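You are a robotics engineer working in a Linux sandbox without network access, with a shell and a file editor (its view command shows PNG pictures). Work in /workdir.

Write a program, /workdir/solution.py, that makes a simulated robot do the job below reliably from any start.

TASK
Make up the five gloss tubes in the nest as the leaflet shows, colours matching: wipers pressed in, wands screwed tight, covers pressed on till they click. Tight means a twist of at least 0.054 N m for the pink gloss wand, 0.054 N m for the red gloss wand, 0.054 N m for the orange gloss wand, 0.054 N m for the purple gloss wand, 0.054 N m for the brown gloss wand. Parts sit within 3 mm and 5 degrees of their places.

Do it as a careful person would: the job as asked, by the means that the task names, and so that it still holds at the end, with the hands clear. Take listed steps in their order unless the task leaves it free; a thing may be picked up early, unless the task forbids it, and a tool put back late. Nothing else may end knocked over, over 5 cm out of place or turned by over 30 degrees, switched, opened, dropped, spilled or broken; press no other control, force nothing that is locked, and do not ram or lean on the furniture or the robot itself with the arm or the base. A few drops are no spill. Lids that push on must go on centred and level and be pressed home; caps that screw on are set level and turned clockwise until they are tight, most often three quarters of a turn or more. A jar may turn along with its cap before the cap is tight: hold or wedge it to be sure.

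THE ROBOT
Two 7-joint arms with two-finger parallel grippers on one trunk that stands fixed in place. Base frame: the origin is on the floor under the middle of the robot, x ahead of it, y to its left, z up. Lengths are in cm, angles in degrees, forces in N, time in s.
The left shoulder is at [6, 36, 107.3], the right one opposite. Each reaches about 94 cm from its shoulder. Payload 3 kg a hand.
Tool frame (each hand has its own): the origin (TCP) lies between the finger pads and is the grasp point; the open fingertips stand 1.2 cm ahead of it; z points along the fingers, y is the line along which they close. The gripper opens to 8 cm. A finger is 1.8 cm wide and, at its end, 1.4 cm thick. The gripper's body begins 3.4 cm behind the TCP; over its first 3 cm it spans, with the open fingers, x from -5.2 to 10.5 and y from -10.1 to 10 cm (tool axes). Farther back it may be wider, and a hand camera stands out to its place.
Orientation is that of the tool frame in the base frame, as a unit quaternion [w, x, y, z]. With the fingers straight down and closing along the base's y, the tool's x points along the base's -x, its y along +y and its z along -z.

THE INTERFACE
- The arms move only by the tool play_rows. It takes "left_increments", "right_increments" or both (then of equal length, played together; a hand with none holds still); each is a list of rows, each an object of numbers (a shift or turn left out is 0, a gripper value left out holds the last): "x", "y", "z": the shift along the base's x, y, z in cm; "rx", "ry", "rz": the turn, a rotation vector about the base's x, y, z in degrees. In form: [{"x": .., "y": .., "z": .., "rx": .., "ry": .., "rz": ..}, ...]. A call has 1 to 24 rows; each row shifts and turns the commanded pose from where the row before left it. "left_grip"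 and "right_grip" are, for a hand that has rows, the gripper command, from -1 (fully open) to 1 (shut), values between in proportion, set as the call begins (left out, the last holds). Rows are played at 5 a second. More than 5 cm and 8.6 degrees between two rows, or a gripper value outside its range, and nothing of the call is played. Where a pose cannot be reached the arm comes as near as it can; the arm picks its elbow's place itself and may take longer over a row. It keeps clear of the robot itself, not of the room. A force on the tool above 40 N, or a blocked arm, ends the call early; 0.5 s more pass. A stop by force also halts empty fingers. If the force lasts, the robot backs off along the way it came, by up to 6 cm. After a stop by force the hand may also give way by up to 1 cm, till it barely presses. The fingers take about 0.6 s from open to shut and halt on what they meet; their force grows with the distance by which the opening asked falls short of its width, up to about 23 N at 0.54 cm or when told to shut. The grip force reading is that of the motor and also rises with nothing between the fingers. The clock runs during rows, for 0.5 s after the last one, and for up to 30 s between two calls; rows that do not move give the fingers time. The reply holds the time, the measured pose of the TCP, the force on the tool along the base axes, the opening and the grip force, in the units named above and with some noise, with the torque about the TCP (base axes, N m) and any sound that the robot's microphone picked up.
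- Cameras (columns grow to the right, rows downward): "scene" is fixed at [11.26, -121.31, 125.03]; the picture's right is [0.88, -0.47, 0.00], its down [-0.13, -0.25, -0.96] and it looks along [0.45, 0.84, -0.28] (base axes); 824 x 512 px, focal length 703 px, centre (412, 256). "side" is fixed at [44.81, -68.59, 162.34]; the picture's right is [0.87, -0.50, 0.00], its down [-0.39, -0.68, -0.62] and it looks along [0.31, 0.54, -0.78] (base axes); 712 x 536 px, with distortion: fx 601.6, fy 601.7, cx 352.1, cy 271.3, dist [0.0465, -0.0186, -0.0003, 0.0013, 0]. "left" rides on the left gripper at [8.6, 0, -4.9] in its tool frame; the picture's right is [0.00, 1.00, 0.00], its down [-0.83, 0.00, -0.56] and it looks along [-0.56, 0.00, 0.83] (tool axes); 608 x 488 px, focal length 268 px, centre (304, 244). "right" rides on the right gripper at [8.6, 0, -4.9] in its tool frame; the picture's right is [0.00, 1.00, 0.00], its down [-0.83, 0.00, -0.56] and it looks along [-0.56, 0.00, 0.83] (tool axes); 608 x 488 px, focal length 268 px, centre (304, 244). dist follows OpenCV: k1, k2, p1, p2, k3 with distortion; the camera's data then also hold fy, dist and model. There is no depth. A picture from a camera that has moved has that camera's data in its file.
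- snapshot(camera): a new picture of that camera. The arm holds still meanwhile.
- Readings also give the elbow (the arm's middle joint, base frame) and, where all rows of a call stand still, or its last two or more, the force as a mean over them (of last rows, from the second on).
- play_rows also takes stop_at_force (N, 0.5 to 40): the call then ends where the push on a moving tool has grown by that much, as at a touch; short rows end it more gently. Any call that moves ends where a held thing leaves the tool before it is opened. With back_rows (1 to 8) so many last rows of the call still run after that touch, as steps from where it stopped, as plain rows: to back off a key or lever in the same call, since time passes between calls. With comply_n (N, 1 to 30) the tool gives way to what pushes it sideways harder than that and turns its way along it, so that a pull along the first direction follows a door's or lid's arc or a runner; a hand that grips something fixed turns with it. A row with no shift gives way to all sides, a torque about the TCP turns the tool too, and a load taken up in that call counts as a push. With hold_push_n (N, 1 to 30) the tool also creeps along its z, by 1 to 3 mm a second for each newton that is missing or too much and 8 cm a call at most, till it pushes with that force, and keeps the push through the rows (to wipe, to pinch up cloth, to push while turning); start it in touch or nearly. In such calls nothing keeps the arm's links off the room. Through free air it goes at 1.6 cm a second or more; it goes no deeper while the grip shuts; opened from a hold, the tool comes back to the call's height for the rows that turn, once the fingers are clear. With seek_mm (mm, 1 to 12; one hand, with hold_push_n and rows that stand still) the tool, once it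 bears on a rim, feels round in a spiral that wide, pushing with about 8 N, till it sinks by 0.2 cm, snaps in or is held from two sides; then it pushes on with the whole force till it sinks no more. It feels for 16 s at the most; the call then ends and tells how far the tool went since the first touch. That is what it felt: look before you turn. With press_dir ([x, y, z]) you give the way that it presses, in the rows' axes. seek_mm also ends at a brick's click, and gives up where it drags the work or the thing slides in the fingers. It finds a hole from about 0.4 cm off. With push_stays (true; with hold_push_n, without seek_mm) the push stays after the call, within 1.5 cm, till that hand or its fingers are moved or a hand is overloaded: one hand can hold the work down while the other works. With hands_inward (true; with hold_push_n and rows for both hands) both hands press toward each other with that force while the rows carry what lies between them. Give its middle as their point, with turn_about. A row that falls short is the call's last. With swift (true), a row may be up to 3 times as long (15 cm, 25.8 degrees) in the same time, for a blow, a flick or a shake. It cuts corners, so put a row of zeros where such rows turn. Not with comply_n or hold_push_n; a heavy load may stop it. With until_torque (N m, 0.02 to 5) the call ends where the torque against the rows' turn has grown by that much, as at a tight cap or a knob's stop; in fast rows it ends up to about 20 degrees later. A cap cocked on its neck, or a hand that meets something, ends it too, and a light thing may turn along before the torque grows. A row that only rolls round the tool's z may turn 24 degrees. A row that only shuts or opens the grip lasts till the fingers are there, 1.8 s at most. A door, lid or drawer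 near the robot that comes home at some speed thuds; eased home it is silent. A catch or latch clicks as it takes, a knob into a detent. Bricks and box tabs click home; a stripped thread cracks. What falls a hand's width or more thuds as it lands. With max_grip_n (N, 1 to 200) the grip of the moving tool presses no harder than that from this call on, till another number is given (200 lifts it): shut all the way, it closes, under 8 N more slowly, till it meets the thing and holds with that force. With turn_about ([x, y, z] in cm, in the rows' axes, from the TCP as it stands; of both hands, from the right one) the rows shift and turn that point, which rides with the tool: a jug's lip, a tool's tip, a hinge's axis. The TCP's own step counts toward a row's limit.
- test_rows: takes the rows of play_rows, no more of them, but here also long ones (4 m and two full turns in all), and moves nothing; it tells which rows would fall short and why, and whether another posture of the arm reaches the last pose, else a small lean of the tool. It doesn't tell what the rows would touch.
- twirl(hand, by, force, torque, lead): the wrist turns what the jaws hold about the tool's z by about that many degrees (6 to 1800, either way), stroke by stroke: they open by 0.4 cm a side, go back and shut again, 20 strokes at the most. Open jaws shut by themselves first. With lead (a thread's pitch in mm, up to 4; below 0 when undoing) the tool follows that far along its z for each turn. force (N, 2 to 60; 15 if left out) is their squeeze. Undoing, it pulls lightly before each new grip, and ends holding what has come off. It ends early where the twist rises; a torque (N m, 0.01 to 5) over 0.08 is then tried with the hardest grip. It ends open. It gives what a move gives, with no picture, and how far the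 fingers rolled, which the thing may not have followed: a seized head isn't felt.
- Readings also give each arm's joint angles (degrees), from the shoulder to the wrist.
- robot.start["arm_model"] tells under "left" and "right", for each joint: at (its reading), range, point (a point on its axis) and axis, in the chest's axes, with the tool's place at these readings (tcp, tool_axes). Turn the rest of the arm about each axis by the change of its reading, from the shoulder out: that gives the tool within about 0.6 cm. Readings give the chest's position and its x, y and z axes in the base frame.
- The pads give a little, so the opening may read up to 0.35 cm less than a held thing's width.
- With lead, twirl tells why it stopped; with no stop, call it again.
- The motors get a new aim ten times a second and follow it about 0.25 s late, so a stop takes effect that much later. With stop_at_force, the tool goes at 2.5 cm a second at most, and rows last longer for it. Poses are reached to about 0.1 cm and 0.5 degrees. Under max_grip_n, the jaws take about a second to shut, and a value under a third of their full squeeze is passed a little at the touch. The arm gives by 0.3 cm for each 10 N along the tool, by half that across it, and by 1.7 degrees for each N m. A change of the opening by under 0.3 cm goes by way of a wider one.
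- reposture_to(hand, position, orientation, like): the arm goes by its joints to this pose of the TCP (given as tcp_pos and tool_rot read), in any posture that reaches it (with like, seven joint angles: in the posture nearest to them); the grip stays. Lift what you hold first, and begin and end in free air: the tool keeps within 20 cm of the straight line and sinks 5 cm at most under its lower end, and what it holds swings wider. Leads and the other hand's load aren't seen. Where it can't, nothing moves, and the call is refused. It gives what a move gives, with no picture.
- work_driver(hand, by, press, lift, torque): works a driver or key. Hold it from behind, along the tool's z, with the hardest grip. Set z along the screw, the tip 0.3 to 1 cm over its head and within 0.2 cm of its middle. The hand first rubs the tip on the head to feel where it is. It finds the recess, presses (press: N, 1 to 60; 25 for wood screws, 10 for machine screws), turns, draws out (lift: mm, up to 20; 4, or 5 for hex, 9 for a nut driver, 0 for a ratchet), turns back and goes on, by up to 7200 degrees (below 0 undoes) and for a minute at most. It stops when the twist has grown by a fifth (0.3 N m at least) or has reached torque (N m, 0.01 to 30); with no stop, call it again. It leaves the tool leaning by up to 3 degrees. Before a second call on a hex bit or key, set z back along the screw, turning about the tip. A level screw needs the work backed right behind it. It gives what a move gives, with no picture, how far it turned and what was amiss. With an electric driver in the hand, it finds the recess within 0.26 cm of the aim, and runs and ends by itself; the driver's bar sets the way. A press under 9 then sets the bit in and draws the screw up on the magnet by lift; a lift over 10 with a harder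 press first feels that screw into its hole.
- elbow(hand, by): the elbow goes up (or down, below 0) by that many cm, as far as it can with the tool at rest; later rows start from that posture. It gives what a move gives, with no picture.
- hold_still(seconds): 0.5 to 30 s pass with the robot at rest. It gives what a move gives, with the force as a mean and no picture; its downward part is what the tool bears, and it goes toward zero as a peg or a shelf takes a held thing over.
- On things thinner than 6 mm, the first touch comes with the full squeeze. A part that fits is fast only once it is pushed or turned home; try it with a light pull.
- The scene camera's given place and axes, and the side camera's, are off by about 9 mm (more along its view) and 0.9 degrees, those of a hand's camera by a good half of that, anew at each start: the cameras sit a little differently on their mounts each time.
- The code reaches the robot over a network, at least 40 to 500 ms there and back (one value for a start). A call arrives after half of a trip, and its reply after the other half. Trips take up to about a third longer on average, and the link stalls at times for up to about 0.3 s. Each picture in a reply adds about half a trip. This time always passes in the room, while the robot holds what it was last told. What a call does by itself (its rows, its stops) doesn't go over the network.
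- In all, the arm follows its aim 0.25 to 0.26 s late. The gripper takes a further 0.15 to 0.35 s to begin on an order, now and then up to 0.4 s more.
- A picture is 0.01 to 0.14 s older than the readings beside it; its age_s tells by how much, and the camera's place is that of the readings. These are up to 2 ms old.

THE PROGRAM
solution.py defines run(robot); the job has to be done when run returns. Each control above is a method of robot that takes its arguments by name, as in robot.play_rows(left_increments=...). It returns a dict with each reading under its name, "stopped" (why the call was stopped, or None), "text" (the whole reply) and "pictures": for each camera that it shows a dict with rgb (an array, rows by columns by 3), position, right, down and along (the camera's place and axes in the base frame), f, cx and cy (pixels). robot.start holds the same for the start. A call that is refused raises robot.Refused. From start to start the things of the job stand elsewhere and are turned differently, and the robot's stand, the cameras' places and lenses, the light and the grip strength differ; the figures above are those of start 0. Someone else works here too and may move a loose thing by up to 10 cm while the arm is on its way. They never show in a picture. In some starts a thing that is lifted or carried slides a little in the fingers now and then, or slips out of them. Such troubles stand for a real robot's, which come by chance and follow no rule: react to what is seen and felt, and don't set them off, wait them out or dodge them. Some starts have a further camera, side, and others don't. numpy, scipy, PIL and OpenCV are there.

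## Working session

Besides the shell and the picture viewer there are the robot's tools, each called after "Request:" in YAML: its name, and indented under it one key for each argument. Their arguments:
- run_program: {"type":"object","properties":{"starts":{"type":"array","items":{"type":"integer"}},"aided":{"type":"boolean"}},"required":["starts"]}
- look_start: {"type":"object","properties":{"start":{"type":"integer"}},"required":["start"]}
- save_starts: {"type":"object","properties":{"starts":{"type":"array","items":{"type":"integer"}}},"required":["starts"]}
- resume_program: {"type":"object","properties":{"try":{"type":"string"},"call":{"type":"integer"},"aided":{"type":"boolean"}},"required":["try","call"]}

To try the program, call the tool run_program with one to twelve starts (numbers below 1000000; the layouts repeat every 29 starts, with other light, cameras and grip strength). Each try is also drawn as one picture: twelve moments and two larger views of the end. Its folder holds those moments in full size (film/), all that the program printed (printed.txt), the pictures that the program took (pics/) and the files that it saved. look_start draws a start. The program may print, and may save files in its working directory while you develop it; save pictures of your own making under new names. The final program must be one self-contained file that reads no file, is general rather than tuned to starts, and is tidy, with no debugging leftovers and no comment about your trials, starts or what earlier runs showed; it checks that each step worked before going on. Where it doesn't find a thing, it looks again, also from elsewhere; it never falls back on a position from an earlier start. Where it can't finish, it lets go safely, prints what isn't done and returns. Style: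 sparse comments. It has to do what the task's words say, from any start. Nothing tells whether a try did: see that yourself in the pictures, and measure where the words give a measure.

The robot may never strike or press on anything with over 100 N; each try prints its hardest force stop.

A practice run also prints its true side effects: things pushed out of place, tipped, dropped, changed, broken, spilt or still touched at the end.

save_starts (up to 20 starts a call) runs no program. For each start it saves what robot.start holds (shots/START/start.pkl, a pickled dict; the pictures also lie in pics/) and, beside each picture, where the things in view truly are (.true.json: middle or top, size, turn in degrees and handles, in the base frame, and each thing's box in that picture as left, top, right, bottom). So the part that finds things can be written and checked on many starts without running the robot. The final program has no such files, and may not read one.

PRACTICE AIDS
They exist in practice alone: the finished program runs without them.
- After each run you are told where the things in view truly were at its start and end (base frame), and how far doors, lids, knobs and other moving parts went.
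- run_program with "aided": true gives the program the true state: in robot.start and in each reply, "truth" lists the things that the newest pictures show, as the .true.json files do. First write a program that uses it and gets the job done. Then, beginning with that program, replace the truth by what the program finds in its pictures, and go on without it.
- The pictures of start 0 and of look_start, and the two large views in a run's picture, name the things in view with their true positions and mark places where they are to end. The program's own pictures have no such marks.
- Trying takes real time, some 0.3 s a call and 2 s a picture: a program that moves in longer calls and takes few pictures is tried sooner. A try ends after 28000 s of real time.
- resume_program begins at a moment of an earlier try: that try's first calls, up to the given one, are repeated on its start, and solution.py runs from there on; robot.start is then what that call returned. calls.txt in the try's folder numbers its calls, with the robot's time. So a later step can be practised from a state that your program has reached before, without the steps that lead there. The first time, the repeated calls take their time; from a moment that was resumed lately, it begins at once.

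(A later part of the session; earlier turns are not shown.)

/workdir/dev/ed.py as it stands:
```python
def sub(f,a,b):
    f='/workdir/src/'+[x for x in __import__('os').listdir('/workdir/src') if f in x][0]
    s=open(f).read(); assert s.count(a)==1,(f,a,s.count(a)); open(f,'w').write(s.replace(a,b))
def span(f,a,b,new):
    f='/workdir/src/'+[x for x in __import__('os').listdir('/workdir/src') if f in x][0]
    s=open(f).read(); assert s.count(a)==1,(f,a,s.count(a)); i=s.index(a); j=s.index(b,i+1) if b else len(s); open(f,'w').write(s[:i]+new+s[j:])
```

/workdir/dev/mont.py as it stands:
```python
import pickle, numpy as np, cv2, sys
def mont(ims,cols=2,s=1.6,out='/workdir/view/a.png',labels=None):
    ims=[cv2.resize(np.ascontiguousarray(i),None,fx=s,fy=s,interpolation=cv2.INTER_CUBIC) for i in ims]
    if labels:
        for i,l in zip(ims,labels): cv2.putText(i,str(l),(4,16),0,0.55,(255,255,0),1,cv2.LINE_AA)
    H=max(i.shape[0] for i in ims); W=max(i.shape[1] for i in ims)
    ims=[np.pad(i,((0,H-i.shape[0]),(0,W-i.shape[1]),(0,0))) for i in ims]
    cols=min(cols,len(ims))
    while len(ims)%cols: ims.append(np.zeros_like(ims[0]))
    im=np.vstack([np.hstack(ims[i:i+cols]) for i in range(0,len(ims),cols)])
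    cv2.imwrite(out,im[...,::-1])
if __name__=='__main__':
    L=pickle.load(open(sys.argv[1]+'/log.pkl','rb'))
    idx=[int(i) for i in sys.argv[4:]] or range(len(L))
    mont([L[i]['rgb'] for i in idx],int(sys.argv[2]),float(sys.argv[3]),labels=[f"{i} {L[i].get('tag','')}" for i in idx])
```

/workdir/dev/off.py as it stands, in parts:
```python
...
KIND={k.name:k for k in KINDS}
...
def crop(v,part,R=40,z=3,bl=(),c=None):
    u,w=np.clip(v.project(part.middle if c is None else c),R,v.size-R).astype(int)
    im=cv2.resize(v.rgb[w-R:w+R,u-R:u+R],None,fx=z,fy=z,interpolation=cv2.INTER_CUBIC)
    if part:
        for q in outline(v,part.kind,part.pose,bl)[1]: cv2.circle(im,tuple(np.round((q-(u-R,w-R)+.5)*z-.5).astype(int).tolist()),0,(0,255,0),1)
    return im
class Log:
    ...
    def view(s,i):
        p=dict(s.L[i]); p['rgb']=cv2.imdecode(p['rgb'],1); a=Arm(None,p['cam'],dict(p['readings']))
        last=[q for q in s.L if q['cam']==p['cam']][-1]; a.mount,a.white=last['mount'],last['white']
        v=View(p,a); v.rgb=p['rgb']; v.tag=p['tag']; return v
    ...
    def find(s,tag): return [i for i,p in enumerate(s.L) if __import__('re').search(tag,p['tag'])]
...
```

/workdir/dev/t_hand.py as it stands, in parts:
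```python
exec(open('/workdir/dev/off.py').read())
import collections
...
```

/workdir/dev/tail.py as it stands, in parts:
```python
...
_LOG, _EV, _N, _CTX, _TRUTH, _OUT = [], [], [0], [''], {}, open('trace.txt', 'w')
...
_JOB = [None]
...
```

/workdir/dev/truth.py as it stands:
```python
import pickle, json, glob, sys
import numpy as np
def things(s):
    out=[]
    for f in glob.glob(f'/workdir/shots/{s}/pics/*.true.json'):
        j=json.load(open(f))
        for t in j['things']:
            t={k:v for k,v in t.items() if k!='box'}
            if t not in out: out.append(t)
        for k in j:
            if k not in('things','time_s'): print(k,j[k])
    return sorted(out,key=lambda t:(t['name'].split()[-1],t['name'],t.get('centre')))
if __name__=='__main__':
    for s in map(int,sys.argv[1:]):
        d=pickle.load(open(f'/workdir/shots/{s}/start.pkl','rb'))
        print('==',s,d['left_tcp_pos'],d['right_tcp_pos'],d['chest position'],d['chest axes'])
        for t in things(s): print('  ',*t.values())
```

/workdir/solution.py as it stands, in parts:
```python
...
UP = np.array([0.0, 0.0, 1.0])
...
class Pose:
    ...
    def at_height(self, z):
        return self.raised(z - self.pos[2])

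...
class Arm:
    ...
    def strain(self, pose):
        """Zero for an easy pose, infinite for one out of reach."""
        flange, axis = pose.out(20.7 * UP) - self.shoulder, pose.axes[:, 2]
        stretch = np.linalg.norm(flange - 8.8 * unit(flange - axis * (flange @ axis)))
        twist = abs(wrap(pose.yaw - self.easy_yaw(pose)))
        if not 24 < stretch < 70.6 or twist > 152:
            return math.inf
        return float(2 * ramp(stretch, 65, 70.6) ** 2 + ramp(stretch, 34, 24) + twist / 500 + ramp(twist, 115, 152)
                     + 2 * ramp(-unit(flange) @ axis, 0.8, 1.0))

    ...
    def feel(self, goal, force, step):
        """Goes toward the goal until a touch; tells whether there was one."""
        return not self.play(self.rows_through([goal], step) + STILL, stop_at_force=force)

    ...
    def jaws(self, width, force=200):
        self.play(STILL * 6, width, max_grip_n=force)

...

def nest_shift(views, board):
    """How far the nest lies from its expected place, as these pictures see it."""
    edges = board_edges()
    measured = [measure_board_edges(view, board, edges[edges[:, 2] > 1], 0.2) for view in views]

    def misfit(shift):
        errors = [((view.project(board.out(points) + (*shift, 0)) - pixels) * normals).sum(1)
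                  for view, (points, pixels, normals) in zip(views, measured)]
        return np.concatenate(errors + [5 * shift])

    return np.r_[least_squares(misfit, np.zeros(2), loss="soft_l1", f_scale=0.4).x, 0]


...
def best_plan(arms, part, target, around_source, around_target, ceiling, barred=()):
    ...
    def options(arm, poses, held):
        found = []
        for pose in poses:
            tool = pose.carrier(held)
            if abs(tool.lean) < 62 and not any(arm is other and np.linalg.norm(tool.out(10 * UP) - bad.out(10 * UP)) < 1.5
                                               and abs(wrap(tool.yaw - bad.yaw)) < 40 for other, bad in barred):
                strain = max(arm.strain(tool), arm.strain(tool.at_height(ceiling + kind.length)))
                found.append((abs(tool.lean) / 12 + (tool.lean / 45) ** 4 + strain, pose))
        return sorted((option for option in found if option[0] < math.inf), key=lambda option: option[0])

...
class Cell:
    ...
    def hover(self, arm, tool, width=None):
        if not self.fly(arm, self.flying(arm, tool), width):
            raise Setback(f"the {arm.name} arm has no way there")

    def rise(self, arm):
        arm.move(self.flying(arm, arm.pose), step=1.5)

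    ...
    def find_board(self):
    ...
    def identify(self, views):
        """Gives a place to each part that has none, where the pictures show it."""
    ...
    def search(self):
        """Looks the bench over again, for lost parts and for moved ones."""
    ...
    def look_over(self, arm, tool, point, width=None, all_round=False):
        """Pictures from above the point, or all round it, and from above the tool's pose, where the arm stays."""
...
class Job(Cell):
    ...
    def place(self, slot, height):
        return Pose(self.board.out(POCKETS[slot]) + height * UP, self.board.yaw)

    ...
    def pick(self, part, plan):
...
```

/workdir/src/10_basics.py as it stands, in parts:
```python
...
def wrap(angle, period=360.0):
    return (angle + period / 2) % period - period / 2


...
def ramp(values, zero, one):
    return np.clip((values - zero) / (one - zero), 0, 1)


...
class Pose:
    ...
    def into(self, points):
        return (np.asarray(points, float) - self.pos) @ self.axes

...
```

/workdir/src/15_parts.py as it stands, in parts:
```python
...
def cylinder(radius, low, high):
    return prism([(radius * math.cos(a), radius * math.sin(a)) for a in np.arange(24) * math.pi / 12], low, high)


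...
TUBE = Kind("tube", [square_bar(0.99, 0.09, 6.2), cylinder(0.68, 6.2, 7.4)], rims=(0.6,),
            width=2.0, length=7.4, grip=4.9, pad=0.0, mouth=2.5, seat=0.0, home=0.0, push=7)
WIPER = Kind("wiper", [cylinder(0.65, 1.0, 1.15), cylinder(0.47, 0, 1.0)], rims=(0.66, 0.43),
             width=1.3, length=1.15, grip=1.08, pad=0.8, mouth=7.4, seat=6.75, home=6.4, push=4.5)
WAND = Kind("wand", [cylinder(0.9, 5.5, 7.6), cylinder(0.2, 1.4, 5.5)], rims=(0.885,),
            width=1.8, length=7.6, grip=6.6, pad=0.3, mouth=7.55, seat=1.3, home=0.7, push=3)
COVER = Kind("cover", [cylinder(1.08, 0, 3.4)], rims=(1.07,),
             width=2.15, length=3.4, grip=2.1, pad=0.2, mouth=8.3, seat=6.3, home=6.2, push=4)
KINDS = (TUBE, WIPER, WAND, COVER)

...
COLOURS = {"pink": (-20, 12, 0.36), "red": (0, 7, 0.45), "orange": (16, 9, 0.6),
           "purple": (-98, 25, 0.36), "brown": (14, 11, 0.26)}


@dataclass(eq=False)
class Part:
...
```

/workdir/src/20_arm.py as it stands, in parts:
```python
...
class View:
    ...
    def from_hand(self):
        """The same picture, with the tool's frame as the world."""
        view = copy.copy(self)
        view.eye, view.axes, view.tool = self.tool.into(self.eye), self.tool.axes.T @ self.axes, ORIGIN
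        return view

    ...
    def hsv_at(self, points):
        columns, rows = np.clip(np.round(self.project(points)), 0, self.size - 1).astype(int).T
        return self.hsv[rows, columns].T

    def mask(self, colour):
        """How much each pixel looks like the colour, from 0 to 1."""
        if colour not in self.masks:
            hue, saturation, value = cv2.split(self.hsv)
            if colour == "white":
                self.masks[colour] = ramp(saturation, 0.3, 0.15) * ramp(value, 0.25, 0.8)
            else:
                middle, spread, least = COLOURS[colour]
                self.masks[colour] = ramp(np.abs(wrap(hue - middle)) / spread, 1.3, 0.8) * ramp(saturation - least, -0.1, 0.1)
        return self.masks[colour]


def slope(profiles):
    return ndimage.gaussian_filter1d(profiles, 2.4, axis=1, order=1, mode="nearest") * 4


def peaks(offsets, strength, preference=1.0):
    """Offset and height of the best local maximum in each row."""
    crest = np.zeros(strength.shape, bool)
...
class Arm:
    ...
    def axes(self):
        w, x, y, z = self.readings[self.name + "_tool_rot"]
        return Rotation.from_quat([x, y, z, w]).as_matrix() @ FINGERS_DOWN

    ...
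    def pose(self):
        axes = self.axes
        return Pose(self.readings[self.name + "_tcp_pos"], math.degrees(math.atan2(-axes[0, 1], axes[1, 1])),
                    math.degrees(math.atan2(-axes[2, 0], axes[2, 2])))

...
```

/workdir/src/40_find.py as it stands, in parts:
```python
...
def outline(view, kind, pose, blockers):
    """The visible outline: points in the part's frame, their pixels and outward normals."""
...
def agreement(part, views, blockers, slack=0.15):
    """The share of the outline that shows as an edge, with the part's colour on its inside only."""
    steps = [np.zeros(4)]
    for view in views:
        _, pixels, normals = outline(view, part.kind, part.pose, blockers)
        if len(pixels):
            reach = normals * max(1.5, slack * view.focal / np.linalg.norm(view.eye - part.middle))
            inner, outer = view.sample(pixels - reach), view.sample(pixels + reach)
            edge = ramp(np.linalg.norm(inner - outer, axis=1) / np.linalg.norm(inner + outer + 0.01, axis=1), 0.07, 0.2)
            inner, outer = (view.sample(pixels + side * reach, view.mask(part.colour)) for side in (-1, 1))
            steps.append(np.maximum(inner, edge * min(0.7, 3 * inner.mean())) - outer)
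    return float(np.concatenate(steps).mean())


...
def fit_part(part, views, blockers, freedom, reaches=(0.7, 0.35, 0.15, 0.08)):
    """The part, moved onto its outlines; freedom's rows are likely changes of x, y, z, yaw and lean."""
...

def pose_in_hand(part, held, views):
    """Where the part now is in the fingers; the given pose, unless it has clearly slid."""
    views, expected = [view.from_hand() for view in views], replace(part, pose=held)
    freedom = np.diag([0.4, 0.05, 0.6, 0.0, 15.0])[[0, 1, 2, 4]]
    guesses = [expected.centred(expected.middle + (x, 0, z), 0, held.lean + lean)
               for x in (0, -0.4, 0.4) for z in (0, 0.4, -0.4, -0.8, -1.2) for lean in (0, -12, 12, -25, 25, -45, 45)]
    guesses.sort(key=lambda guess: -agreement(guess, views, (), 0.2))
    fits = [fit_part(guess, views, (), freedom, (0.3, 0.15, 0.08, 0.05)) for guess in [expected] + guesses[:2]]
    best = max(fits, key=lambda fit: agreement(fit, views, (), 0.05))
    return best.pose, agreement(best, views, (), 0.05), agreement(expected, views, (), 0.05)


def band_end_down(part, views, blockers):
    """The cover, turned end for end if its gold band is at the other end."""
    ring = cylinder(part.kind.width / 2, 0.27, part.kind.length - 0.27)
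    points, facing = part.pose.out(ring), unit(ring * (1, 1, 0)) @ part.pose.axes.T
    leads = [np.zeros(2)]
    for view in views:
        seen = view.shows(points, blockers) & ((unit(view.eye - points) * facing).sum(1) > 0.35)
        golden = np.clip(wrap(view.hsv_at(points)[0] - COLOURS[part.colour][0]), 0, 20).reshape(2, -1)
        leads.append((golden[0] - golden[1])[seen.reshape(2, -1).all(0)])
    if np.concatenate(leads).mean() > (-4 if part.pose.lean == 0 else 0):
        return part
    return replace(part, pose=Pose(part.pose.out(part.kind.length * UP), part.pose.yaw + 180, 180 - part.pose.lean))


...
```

View /workdir/view/a.png

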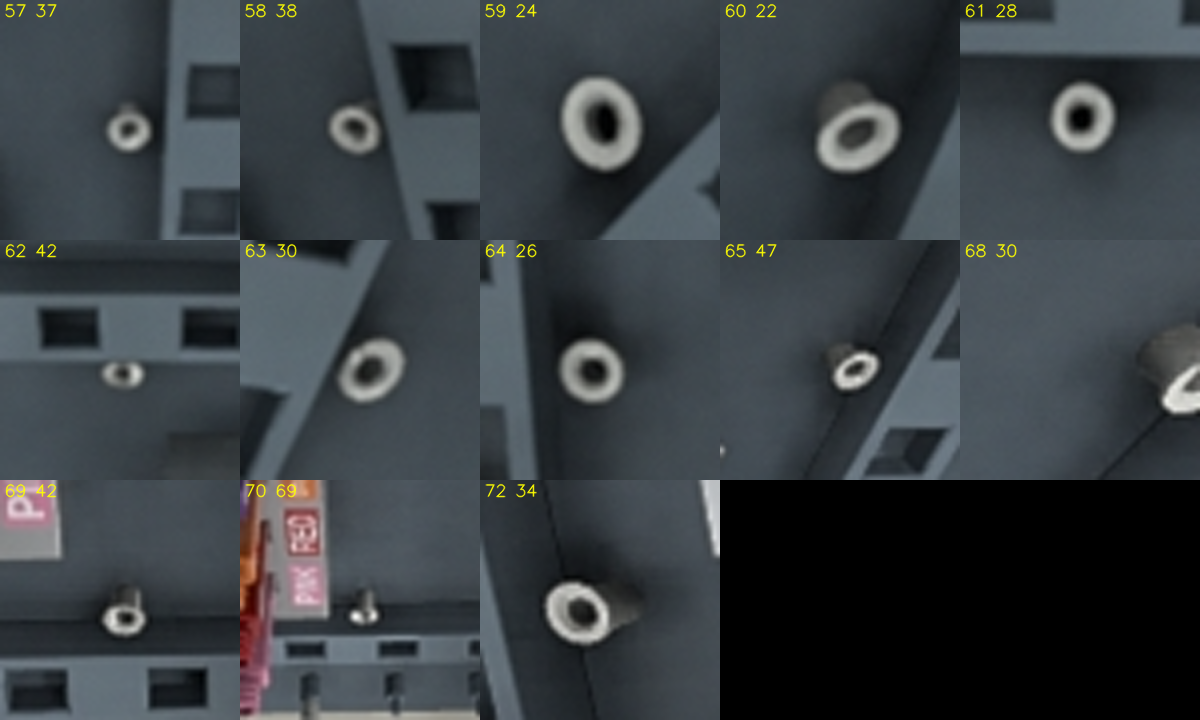

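View /workdir/view/b.png

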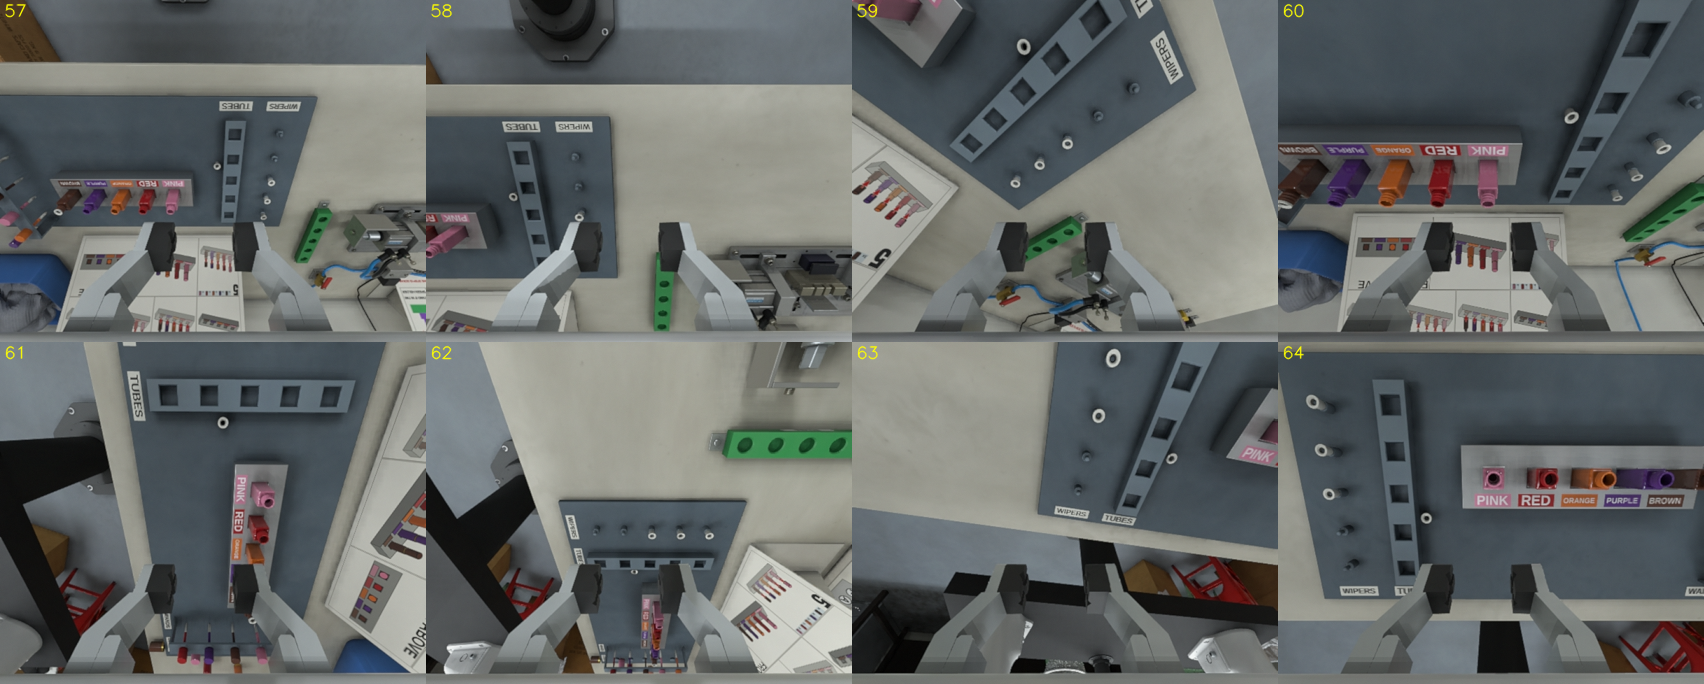

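```bash
cd /workdir && python - <<'E'
exec(open('/workdir/dev/off.py').read())
g=Log('017_start72'); I=g.find('^insert'); ims=[];lab=[]
I=[i for i in I if i+1 not in I]
sel=[I[k] for k in (0,3,5,6,10,12,15,16,18)]+[89,90,91]
for i in sel:
    v=g.view(i); n,pos,lean=g.L[i]['held']; p=Part(KIND[n.split()[1]],n.split()[0],Pose(pos,0,lean))
    h=v.from_hand(); z=2.4
    im=cv2.resize(v.rgb[200:440,244:364],None,fx=z,fy=z,interpolation=cv2.INTER_CUBIC)
    for q in outline(h,p.kind,p.pose,())[1]: cv2.circle(im,tuple(np.round((q-(244,200)+.5)*z-.5).astype(int).tolist()),0,(0,255,0),1)
    ims.append(im); lab.append(f'{i} {n} {lean:.0f}')
mont(ims,6,1,'/workdir/view/a.png',lab)
E
```

```text
(no output)
```

View /workdir/view/a.png

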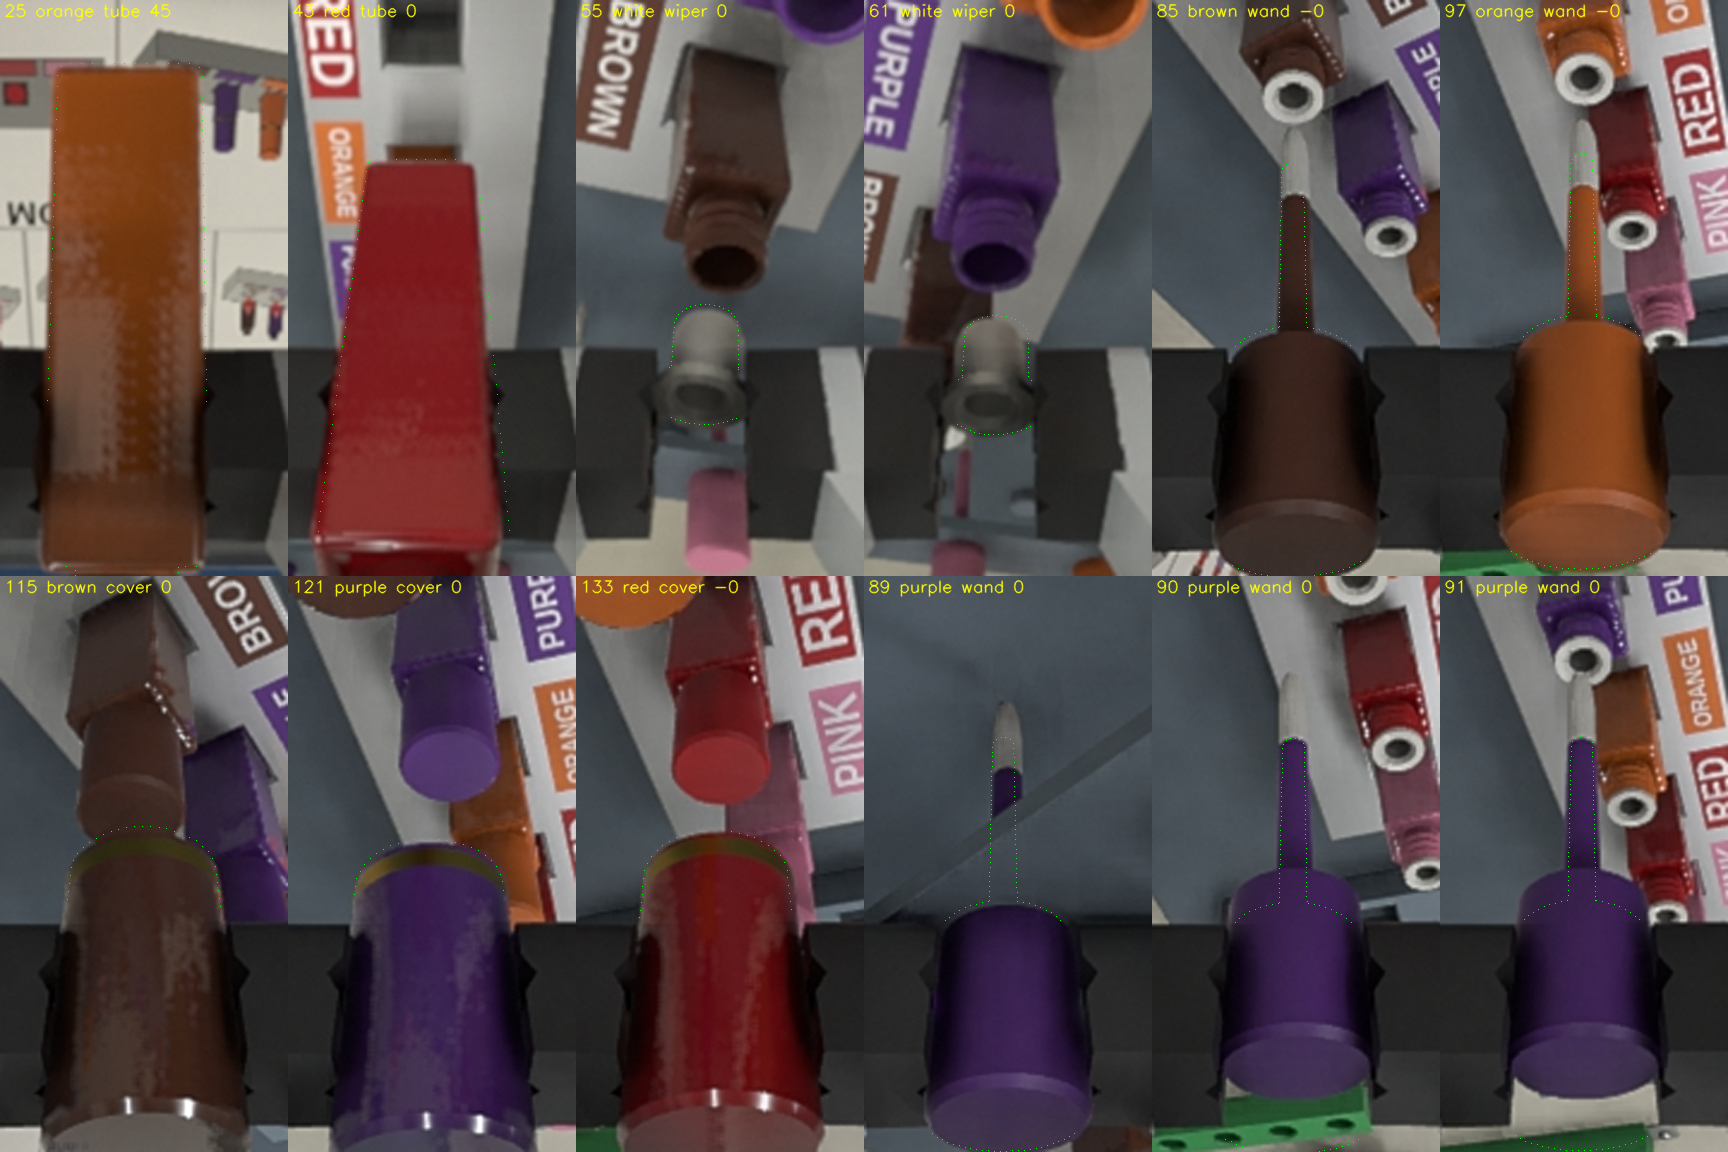

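```bash
cd /workdir && cat > dev/hand_data.py <<'E'
def hand_cases(runs):
    out=[]
    for run in runs:
        g=Log(run); I=g.find('^insert')
        for i in I:
            if i+1 not in I or g.L[i]['tag']!=g.L[i+1]['tag'] or (run,i)==('017_start72',90): continue
            n,pos,lean=g.L[i]['held']; out.append((run,i,[g.view(i),g.view(i+1)],Part(KIND[n.split()[1]],n.split()[0],Pose(pos,0,lean))))
    return out
E
python - <<'E'
exec(open('/workdir/dev/off.py').read()); exec(open('/workdir/dev/hand_data.py').read())
C=hand_cases(['017_start58','017_start63','017_start72','017_start80'])
def score(kind,solids):
    k=replace(kind,solids=solids)
    return np.mean([agreement(replace(p,kind=k),[v.from_hand() for v in vs],(),0.05) for _,_,vs,p in C if p.kind is kind])
for r in (0.2,0.22,0.24,0.26): print('stem r',r,[round(score(WAND,[cylinder(.9,5.5,7.6),cylinder(r,e,5.5)]),3) for e in (2.2,2.4,2.5,2.6,2.7,2.8,3.0)])
for b in (0,.06,.12,.2): print('bevel',b,[round(score(WAND,[np.r_[cylinder(r,5.5+lo,7.6-b),cylinder(r-b,5.5+lo,7.6)],cylinder(.23,2.6,5.5)]),3) for r in (.87,.9) for lo in (0,.05,.1)])
for b in (0,.06,.12,.2): print('cover',b,[round(score(COVER,[np.r_[cylinder(r,lo,3.4-b),cylinder(r-b,lo,3.4)]]),3) for r in (1.04,1.08) for lo in (0,.1,.3,.45,.55)])
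for r in (.36,.4,.44,.47): print('wiper',r,[round(score(WIPER,[cylinder(.65,1,1.15),np.r_[cylinder(r,0,1),cylinder(.47,h,1)]]),3) for h in (.15,.3,.6)])
E
```

```text
stem r 0.2 [np.float64(0.636), np.float64(0.597), np.float64(0.59), np.float64(0.59), np.float64(0.591), np.float64(0.593), np.float64(0.597)]
stem r 0.22 [np.float64(0.722), np.float64(0.691), np.float64(0.675), np.float64(0.673), np.float64(0.673), np.float64(0.672), np.float64(0.673)]
stem r 0.24 [np.float64(0.793), np.float64(0.777), np.float64(0.752), np.float64(0.747), np.float64(0.746), np.float64(0.744), np.float64(0.743)]
stem r 0.26 [np.float64(0.833), np.float64(0.835), np.float64(0.803), np.float64(0.795), np.float64(0.792), np.float64(0.79), np.float64(0.788)]
bevel 0 [np.float64(0.726), np.float64(0.715), np.float64(0.654), np.float64(0.714), np.float64(0.731), np.float64(0.697)]
bevel 0.06 [np.float64(0.655), np.float64(0.642), np.float64(0.583), np.float64(0.681), np.float64(0.697), np.float64(0.668)]
bevel 0.12 [np.float64(0.535), np.float64(0.526), np.float64(0.468), np.float64(0.571), np.float64(0.593), np.float64(0.561)]
bevel 0.2 [np.float64(0.477), np.float64(0.468), np.float64(0.412), np.float64(0.466), np.float64(0.488), np.float64(0.458)]
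cover 0 [np.float64(0.479), np.float64(0.398), np.float64(0.405), np.float64(0.49), np.float64(0.382), np.float64(0.457), np.float64(0.437), np.float64(0.348), np.float64(0.511), np.float64(0.449)]
cover 0.06 [np.float64(0.463), np.float64(0.378), np.float64(0.369), np.float64(0.457), np.float64(0.348), np.float64(0.45), np.float64(0.43), np.float64(0.332), np.float64(0.49), np.float64(0.422)]
cover 0.12 [np.float64(0.428), np.float64(0.342), np.float64(0.322), np.float64(0.407), np.float64(0.295), np.float64(0.432), np.float64(0.409), np.float64(0.293), np.float64(0.445), np.float64(0.376)]
cover 0.2 [np.float64(0.394), np.float64(0.307), np.float64(0.285), np.float64(0.365), np.float64(0.252), np.float64(0.388), np.float64(0.364), np.float64(0.242), np.float64(0.385), np.float64(0.315)]
wiper 0.36 [np.float64(0.312), np.float64(0.292), np.float64(0.271)]
wiper 0.4 [np.float64(0.331), np.float64(0.321), np.float64(0.305)]
wiper 0.44 [np.float64(0.325), np.float64(0.322), np.float64(0.318)]
wiper 0.47 [np.float64(0.301), np.float64(0.301), np.float64(0.301)]
```

```bash
cd /workdir && python - <<'E'
exec(open('/workdir/dev/ed.py').read())
sub('15_','cylinder(0.2, 1.4, 5.5)','cylinder(0.26, 2.3, 5.5)')
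span('40_','def pose_in_hand','def band_end_down','''def pose_in_hand(part, held, views):
    """Where the part now is in the fingers; the given pose, unless it has clearly slid."""
    kind = replace(COVER, solids=[cylinder(1.08, BAND, COVER.length)]) if part.kind is COVER else part.kind
    down = -views[-1].tool.axes[2]
    views, expected = [view.from_hand() for view in views], Part(kind, part.colour, held)
    grip = held.out(kind.grip * UP)

    def slid(by, turn):
        return replace(expected, pose=Pose(Pose(grip + by, 0, held.lean + turn).out(-kind.grip * UP), 0, held.lean + turn))

    freedom = np.array([np.r_[slid(by, turn).middle - expected.middle, 0, turn]
                        for by, turn in ((0.5 * down, 0), (0.04 * np.cross(down, (0, 1, 0)), 0), ((0, 0.05, 0), 0), (0, 4))])
    guesses = [slid(by * down, turn) for by in np.arange(-0.3, 1.6, 0.3) for turn in (0, -6, 6, -14, 14, -25, 25)]
    guesses.sort(key=lambda guess: -agreement(guess, views, (), 0.15))
    fits = [fit_part(guess, views, (), freedom, (0.2, 0.15, 0.08, 0.05)) for guess in [expected] + guesses[:2]]
    best = max(fits, key=lambda fit: agreement(fit, views, (), 0.06))
    return best.pose, agreement(best, views, (), 0.06), agreement(expected, views, (), 0.06)


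''')
sub('15_','KINDS = (TUBE','BAND = 0.45  # the gold band ends this far from the cover\'s open end\nKINDS = (TUBE')
E
cat > dev/t_hand.py <<'E'
exec(open('/workdir/dev/off.py').read()); exec(open('/workdir/dev/hand_data.py').read())
import collections
rng=np.random.default_rng(0); D=collections.defaultdict(list); ims=[];lab=[]
for R in sys.argv[2:]:
  for run,i,vs,p in hand_cases([R]):
        k=p.kind
        for mode in('same','slid'):
            l=p.pose.lean+rng.normal()*5
            h=p.pose if mode=='same' else Pose(Pose(p.pose.out(k.grip*UP)+vs[1].tool.axes[2]*rng.uniform(.2,.8)*(.4 if k is WIPER else 1),0,l).out(-k.grip*UP),0,l)
            t=time.time(); f,a,b=pose_in_hand(p,h,vs); e=p.pose.into(f.pos)
            D[k.name,mode].append((e[0],e[2],f.lean-p.pose.lean,a,a-b,time.time()-t,np.linalg.norm(f.pos-h.pos)))
            if abs(e[0])>.25 and len(ims)<12: ims.append(crop(vs[1].from_hand(),replace(p,pose=f),105,1.4,(),p.pose.out(UP*p.kind.length*.6))); lab.append(f'{run[9:]} {i} {mode} {e[0]:.2f} {a:.2f} {b:.2f}')
for k in sorted(D): A=np.array(D[k]); print(*k,len(A),*[f'{n} {np.percentile(A[:,c],[0,10,50,90,100])}' for c,n in((0,'x'),(1,'z'),(6,'moved'),(4,'gain'))],round(A[:,5].mean(),2))
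if ims: mont(ims,4,1,'/workdir/view/'+sys.argv[1]+'.png',lab)
E
(python dev/t_hand.py a 017_start58 017_start63 017_start72 017_start80 > /tmp/a.txt & python dev/t_hand.py b 017_start59 017_start67 017_start76 017_start81 > /tmp/b.txt; wait); cat /tmp/a.txt /tmp/b.txt | tr -s ' '
```

```text
cover same 20 x [-0.12 -0.08 0.04 0.14 0.24] z [-0.05 0. 0.03 0.12 0.14] moved [0.04 0.06 0.11 0.15 0.24] gain [-0.04 -0.01 0.13 0.46 0.57] 0.12
cover slid 20 x [-0.12 -0.11 0.02 0.09 0.52] z [-0.08 -0.01 0.05 0.14 0.19] moved [0.22 0.23 0.46 0.71 0.89] gain [0.27 0.33 0.63 0.72 0.78] 0.1
tube same 20 x [-0.03 0. 0.03 0.1 0.37] z [-0.28 -0.04 0.02 0.06 0.08] moved [0.03 0.04 0.07 0.12 0.47] gain [-0.01 0.02 0.13 0.26 0.39] 0.17
tube slid 20 x [-0.06 -0.02 0.03 0.13 0.31] z [-0.31 -0.02 0.01 0.06 0.08] moved [0.19 0.36 0.6 0.86 1.07] gain [0.23 0.23 0.34 0.46 0.47] 0.15
wand same 19 x [-0.14 -0.13 -0.08 -0. 0.06] z [-0.02 -0. 0.02 0.04 0.06] moved [0.02 0.04 0.09 0.13 0.14] gain [-0.04 -0.02 0.02 0.08 0.16] 0.16
wand slid 19 x [-0.15 -0.13 -0.1 -0.02 0.07] z [-0.02 -0.01 0.02 0.04 0.06] moved [0.37 0.42 0.58 0.91 1.37] gain [0.33 0.36 0.48 0.54 0.55] 0.14
wiper same 20 x [-0.26 -0.25 0.02 0.17 0.44] z [-0.95 -0.09 0.05 0.15 0.2 ] moved [0.04 0.05 0.14 0.39 1.05] gain [0.02 0.04 0.08 0.15 0.18] 0.13
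wiper slid 20 x [-0.4 -0.22 -0.09 0.38 0.66] z [-0.97 -0.4 0.09 0.13 0.19] moved [0.04 0.1 0.23 0.85 1.28] gain [-0. 0.09 0.18 0.36 0.48] 0.12
cover same 20 x [-0.26 -0.11 0.04 0.29 0.78] z [-0.22 -0.02 0.04 0.12 0.48] moved [0.04 0.05 0.11 0.35 0.91] gain [-0.07 -0.04 0.11 0.3 0.49] 0.12
cover slid 20 x [-0.65 -0.17 0.04 0.3 0.52] z [-0.24 -0.09 0.04 0.12 0.33] moved [0.18 0.27 0.55 0.84 1.07] gain [0.2 0.38 0.59 0.7 0.71] 0.1
tube same 20 x [-0.04 -0.02 0.02 0.17 0.25] z [-0.16 -0.07 0.03 0.06 0.07] moved [0.03 0.04 0.06 0.2 0.27] gain [-0.01 0.01 0.06 0.17 0.22] 0.17
tube slid 20 x [-0.04 -0.02 0.02 0.18 0.22] z [-0.15 -0.12 0.03 0.07 0.1 ] moved [0.16 0.33 0.67 0.88 1.16] gain [0.15 0.2 0.26 0.39 0.49] 0.14
wand same 20 x [-0.15 -0.12 -0.09 -0.01 0.02] z [-0. 0.01 0.03 0.06 0.06] moved [0.02 0.06 0.1 0.13 0.16] gain [-0.07 -0.02 0.01 0.1 0.16] 0.16
wand slid 20 x [-0.17 -0.15 -0.11 0.01 0.02] z [-0. 0.01 0.03 0.06 0.06] moved [0.34 0.41 0.63 0.89 1.34] gain [0.3 0.35 0.46 0.55 0.67] 0.15
wiper same 20 x [-0.46 -0.25 0.02 0.09 0.43] z [-0.92 -0.19 0.04 0.16 0.18] moved [0.03 0.03 0.13 0.52 1.01] gain [0. 0.03 0.07 0.19 0.35] 0.13
wiper slid 20 x [-0.41 -0.15 0.01 0.46 0.5 ] z [-0.96 -0.9 0.04 0.16 0.2 ] moved [0.04 0.09 0.25 1.22 1.32] gain [-0.01 0.05 0.18 0.31 0.42] 0.12
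```

View /workdir/view/b.png

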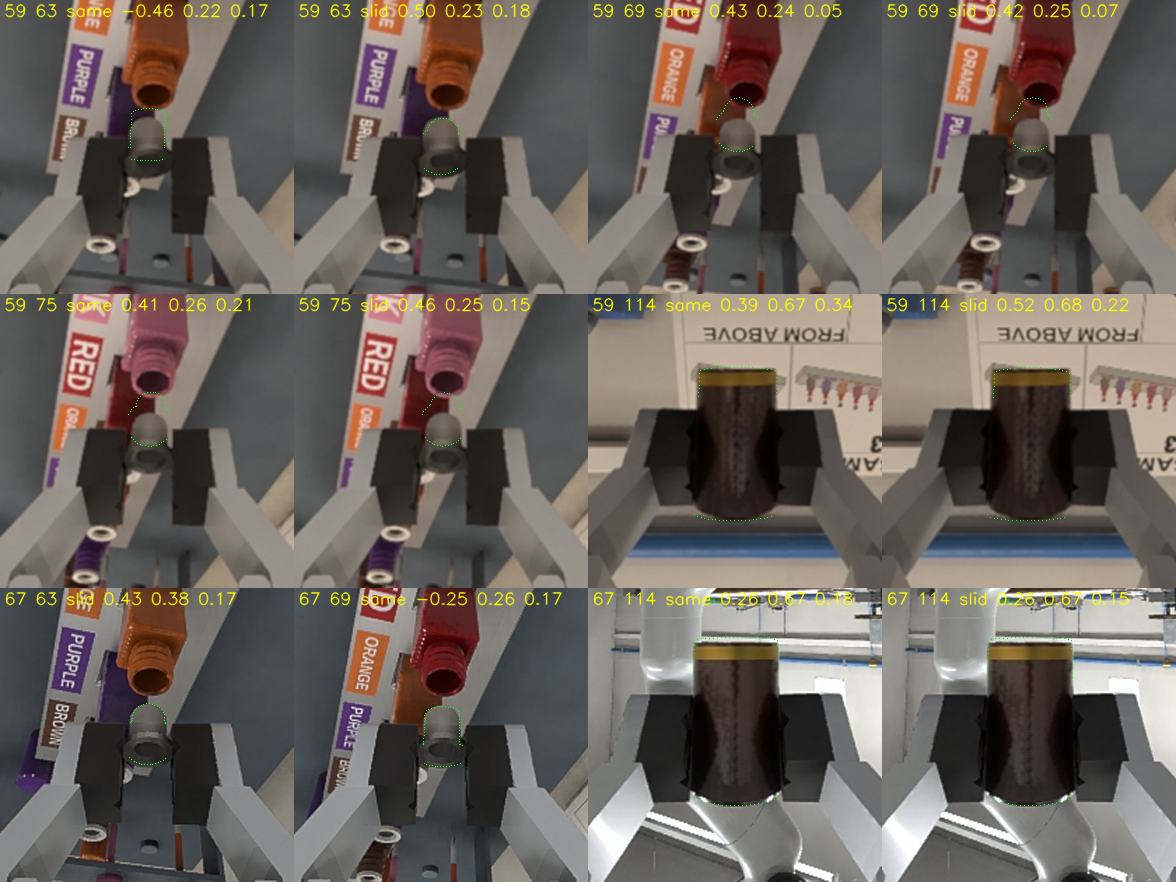

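```bash
cd /workdir && python - <<'E'
exec(open('/workdir/dev/off.py').read()); exec(open('/workdir/dev/hand_data.py').read())
for R in ['017_start58','017_start59','017_start67','017_start72','017_start80']:
  for run,i,vs,p in hand_cases([R]):
    if p.kind is COVER and p.colour in('brown','purple','pink'):
        v=vs[0].from_hand(); pts=p.pose.out([(-1.08*math.cos(a),1.08*math.sin(a),z) for a in np.linspace(-1.1,1.1,15) for z in (.25,.3)])
        h=v.hsv_at(pts); print(run,p,round(p.pose.lean),*[np.percentile(wrap(h[0]) if c==0 else h[c],[10,50,90]) for c in range(3)])
E
```

```text
017_start58 pink cover 45 [27.71 32.63 33.91] [0.78 0.87 0.92] [0.42 0.74 1.29]
017_start58 brown cover 0 [17.56 30.47 40.82] [0.79 0.88 0.92] [0.15 0.22 0.58]
017_start58 purple cover 0 [13.64 29.7  33.96] [0.66 0.83 0.95] [0.24 0.49 1.  ]
017_start59 brown cover 46 [32.97 34.02 34.52] [0.81 0.91 0.93] [0.42 0.5  0.64]
017_start59 pink cover 0 [-0.36 13.69 29.26] [0.5  0.67 0.84] [0.27 0.56 0.9 ]
017_start59 purple cover 20 [25.22 31.14 33.11] [0.86 0.93 0.95] [0.24 0.63 1.24]
017_start67 brown cover 47 [ 9.93 12.97 17.06] [0.21 0.45 0.58] [0.1  0.21 0.32]
017_start67 purple cover 10 [28.   32.28 35.78] [0.63 0.84 0.9 ] [0.23 0.39 1.13]
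017_start67 pink cover 0 [ 3.14 22.46 32.24] [0.65 0.86 0.98] [0.25 0.43 1.11]
017_start72 brown cover 0 [19.81 33.83 37.78] [0.76 0.83 0.88] [0.17 0.35 0.71]
017_start72 purple cover 0 [24.97 33.92 39.42] [0.64 0.83 0.89] [0.18 0.22 0.56]
017_start72 pink cover 0 [ 1.86 20.19 29.69] [0.65 0.79 0.96] [0.23 0.39 0.81]
017_start80 brown cover 46 [23.1  31.92 35.13] [0.78 0.84 0.91] [0.12 0.35 0.76]
017_start80 purple cover 0 [ 2.86 18.2  33.49] [0.49 0.83 0.9 ] [0.17 0.3  0.58]
017_start80 pink cover 0 [-7.5   2.48 13.05] [0.54 0.63 0.79] [0.4  0.55 0.72]
```

```bash
cd /workdir && python - <<'E'
exec(open('/workdir/dev/ed.py').read())
sub('15_','BAND = 0.45  # the gold band ends this far from the cover\'s open end\n','')
sub('15_','"brown": (14, 11, 0.26)}\n','"brown": (14, 11, 0.26)}\nGOLD = (33, 11, 0.55)\n')
span('20_','    def mask(self, colour)','\n\ndef slope','''    def mask(self, colour):
        """How much each pixel looks like the colour, from 0 to 1."""
        if colour not in self.masks:
            hue, saturation, value = cv2.split(self.hsv)
            if colour == "white":
                self.masks[colour] = ramp(saturation, 0.3, 0.15) * ramp(value, 0.25, 0.8)
            else:
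                middle, spread, least = GOLD if colour == "gold" else COLOURS[colour]
                self.masks[colour] = ramp(np.abs(wrap(hue - middle)) / spread, 1.3, 0.8) * ramp(saturation - least, -0.1, 0.1)
        return self.masks[colour]

    def silhouette(self, part):
        """The mask for a part; a cover's takes in its gold band."""
        if part.kind is COVER and str(part) not in self.masks:
            both = np.maximum(self.mask(part.colour), self.mask("gold"))
            self.masks[str(part)] = cv2.morphologyEx(both, cv2.MORPH_CLOSE, np.ones((3, 3)))
        return self.masks.get(str(part), self.mask(part.colour))
''')
s=open('/workdir/src/40_find.py').read().replace('view.mask(part.colour)','view.silhouette(part)'); open('/workdir/src/40_find.py','w').write(s)
span('40_','def pose_in_hand','def band_end_down','''def pose_in_hand(part, held, views):
    """Where the part now is in the fingers; the given pose, unless it has clearly slid."""
    down, grip = -views[-1].tool.axes[2], part.kind.grip * UP
    views, expected = [view.from_hand() for view in views], replace(part, pose=held)

    def slid(by, turn):
        return replace(part, pose=Pose(Pose(held.out(grip) + by, 0, held.lean + turn).out(-grip), 0, held.lean + turn))

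    across = (0.04 + SIG * abs(down[0])) * np.cross(down, (0, 1, 0))
    freedom = np.array([np.r_[slid(by, turn).middle - expected.middle, 0, turn]
                        for by, turn in ((0.5 * down, 0), (across, 0), ((0, 0.05, 0), 0), (0, 4))])
    guesses = [slid(by * down, turn) for by in np.arange(-0.3, 1.6, 0.3) for turn in (0, -6, 6, -14, 14, -25, 25)]
    guesses.sort(key=lambda guess: -agreement(guess, views, (), 0.15))
    fits = [fit_part(guess, views, (), freedom, (0.2, 0.15, 0.08, 0.05)) for guess in [expected] + guesses[:2]]
    best = max(fits, key=lambda fit: agreement(fit, views, (), 0.06))
    return best.pose, agreement(best, views, (), 0.12), agreement(expected, views, (), 0.12)
SIG=0.3


''')
E
sed -i 's/        k=p.kind/        k=p.kind\n        if k is WIPER: continue/' dev/t_hand.py
(python dev/t_hand.py a 017_start58 017_start63 017_start72 017_start80 017_start69 017_start82 > /tmp/a.txt & python dev/t_hand.py b 017_start59 017_start67 017_start76 017_start81 017_start78 017_start86 > /tmp/b.txt; wait); cat /tmp/a.txt /tmp/b.txt | tr -s ' '
```

```text
cover same 32 x [-0.08 -0.04 0.06 0.16 0.38] z [-0.02 0.01 0.06 0.12 0.14] moved [0.04 0.06 0.11 0.17 0.39] gain [-0.02 -0. 0.06 0.23 0.37] 0.11
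cover slid 32 x [-0.12 -0.06 0.06 0.24 0.44] z [0.01 0.01 0.09 0.13 0.16] moved [0.13 0.3 0.56 0.71 0.98] gain [-0. 0.14 0.5 0.7 0.81] 0.08
tube same 30 x [-0.09 -0. 0.04 0.13 0.37] z [-0.28 -0.05 0.01 0.06 0.08] moved [0.03 0.04 0.07 0.14 0.47] gain [-0. 0.01 0.04 0.12 0.27] 0.15
tube slid 30 x [-0.08 -0.01 0.04 0.13 0.31] z [-0.31 -0.05 0.01 0.06 0.08] moved [0.19 0.31 0.65 0.92 1.07] gain [0.15 0.18 0.24 0.37 0.43] 0.14
wand same 29 x [-0.18 -0.13 -0.08 -0.02 0.06] z [-0.02 -0.01 0.02 0.04 0.07] moved [0.02 0.04 0.09 0.13 0.18] gain [-0.01 -0. 0. 0.01 0.01] 0.15
wand slid 29 x [-0.13 -0.13 -0.09 0.01 0.5 ] z [-0.03 -0.01 0.02 0.04 0.07] moved [0.34 0.53 0.74 1.1 2.08] gain [0.28 0.35 0.49 0.57 0.63] 0.13
cover same 28 x [-0.09 -0.01 0.07 0.15 0.35] z [-0.18 -0. 0.05 0.09 0.16] moved [0.02 0.06 0.1 0.18 0.36] gain [-0.02 -0.01 0.02 0.08 0.33] 0.11
cover slid 28 x [-0.08 -0.05 0.07 0.19 0.61] z [-0.09 -0.03 0.06 0.09 0.16] moved [0.2 0.3 0.59 0.69 1.28] gain [0.23 0.37 0.57 0.71 0.77] 0.08
tube same 30 x [-0.12 -0.02 0.03 0.21 0.46] z [-0.35 -0.08 0.01 0.05 0.07] moved [0.03 0.04 0.06 0.22 0.58] gain [-0.02 -0.01 0.02 0.09 0.18] 0.16
tube slid 30 x [-0.04 -0.03 0.02 0.18 0.46] z [-0.36 -0.12 0.02 0.06 0.1 ] moved [0.16 0.31 0.69 0.93 1.29] gain [0.1 0.15 0.22 0.35 0.47] 0.14
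wand same 30 x [-0.14 -0.13 -0.09 -0.03 0.02] z [-0.01 0.01 0.03 0.06 0.07] moved [0.02 0.07 0.1 0.14 0.14] gain [-0.01 -0. 0. 0.01 0.03] 0.15
wand slid 30 x [-0.15 -0.14 -0.1 -0.07 -0.02] z [-0.01 0.01 0.03 0.06 0.07] moved [0.37 0.57 0.69 1.03 2.07] gain [0.16 0.32 0.51 0.58 0.64] 0.13
```

```bash
cd /workdir && python - <<'E'
exec(open('/workdir/dev/ed.py').read())
sub('40_','across = (0.04 + SIG * abs(down[0]))','across = (0.04 + 0.3 * abs(down[0]))')
sub('40_','''    return best.pose, agreement(best, views, (), 0.12), agreement(expected, views, (), 0.12)
SIG=0.3
''','''    clearly = agreement(best, views, (), 0.12) > agreement(expected, views, (), 0.12) + 0.12
    return best.pose if clearly and np.linalg.norm(best.pose.pos - held.pos) > 0.3 else held
''')
span('30_','\n\ndef nest_shift',None,'')
sub('20_','''        if not 24 < stretch < 70.6 or twist > 152:
''','''        beside_other_arm = np.linalg.norm(flange[:2] + (0, 2 * self.shoulder[1])) < 19
        if not 24 < stretch < 70.6 or twist > 152 or beside_other_arm:
''')
sub('50_','strain = max(arm.strain(tool), arm.strain(tool.at_height(ceiling + kind.length)))',
 'strain = max(arm.strain(tool.at_height(z)) for z in np.linspace(tool.pos[2], ceiling + kind.length, 3))')
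E
cat > dev/drop_tail.py <<'E'
def _run(robot):
    j = Job(robot); _JOB[0] = j
    j.identify(j.find_board())
    rng = np.random.default_rng(int(abs(robot.start['left_tcp_pos'][0]) * 100))
    W = [p for p in j.parts if p.kind is WIPER]; D = [p for p in j.parts if p.kind is WAND]
    jobs = [(W[0], (-8, 14, 10), 55), (W[1], (4.3, 7.5, 6), 0), (W[2], (-8, 40, 5), rng.choice([0, 55])), (W[3], (9, 15, 14), -50), (W[4], (-5, 26, 10), 30),
            (D[0], (-6, -14, 15), 4), (D[1], (7, -16, 15), -4)]
    for p, at, lean in jobs:
        try:
            plan = j.plan(p, j.place(2, p.kind.seat), 2); j.pick(p, plan); a = plan.arm
            tool = Pose(j.board.out(at) + np.r_[rng.normal(size=2) * (at[2] > 6) * 2, 0], -90 * a.side, lean)
            j.hover(a, tool); a.feel(tool, 3, 1.0)
            a.load = None; p.pose = None; a.jaws(3); j.rise(a)
        except Setback as e:
            print(e); a.load = None; p.pose = None; a.jaws(3)
    j.search()
    T = {tuple(t['centre']): t for q in _LOG[-16:] for t in q['readings']['truth'] if t['name'] == 'wiper'}
    a = j.arms[0]
    for c, t in T.items():
        print(j.board.into(c), t['tilt'])
        _CTX[0] = f'close {list(c)}'
        with suppress(Setback): j.look_over(a, Pose(c, -90), np.array(c), 2.2, True)
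E
cat src/*.py dev/tail.py dev/drop_tail.py > solution.py; python -c "import solution"
```

```text
(no output)
```

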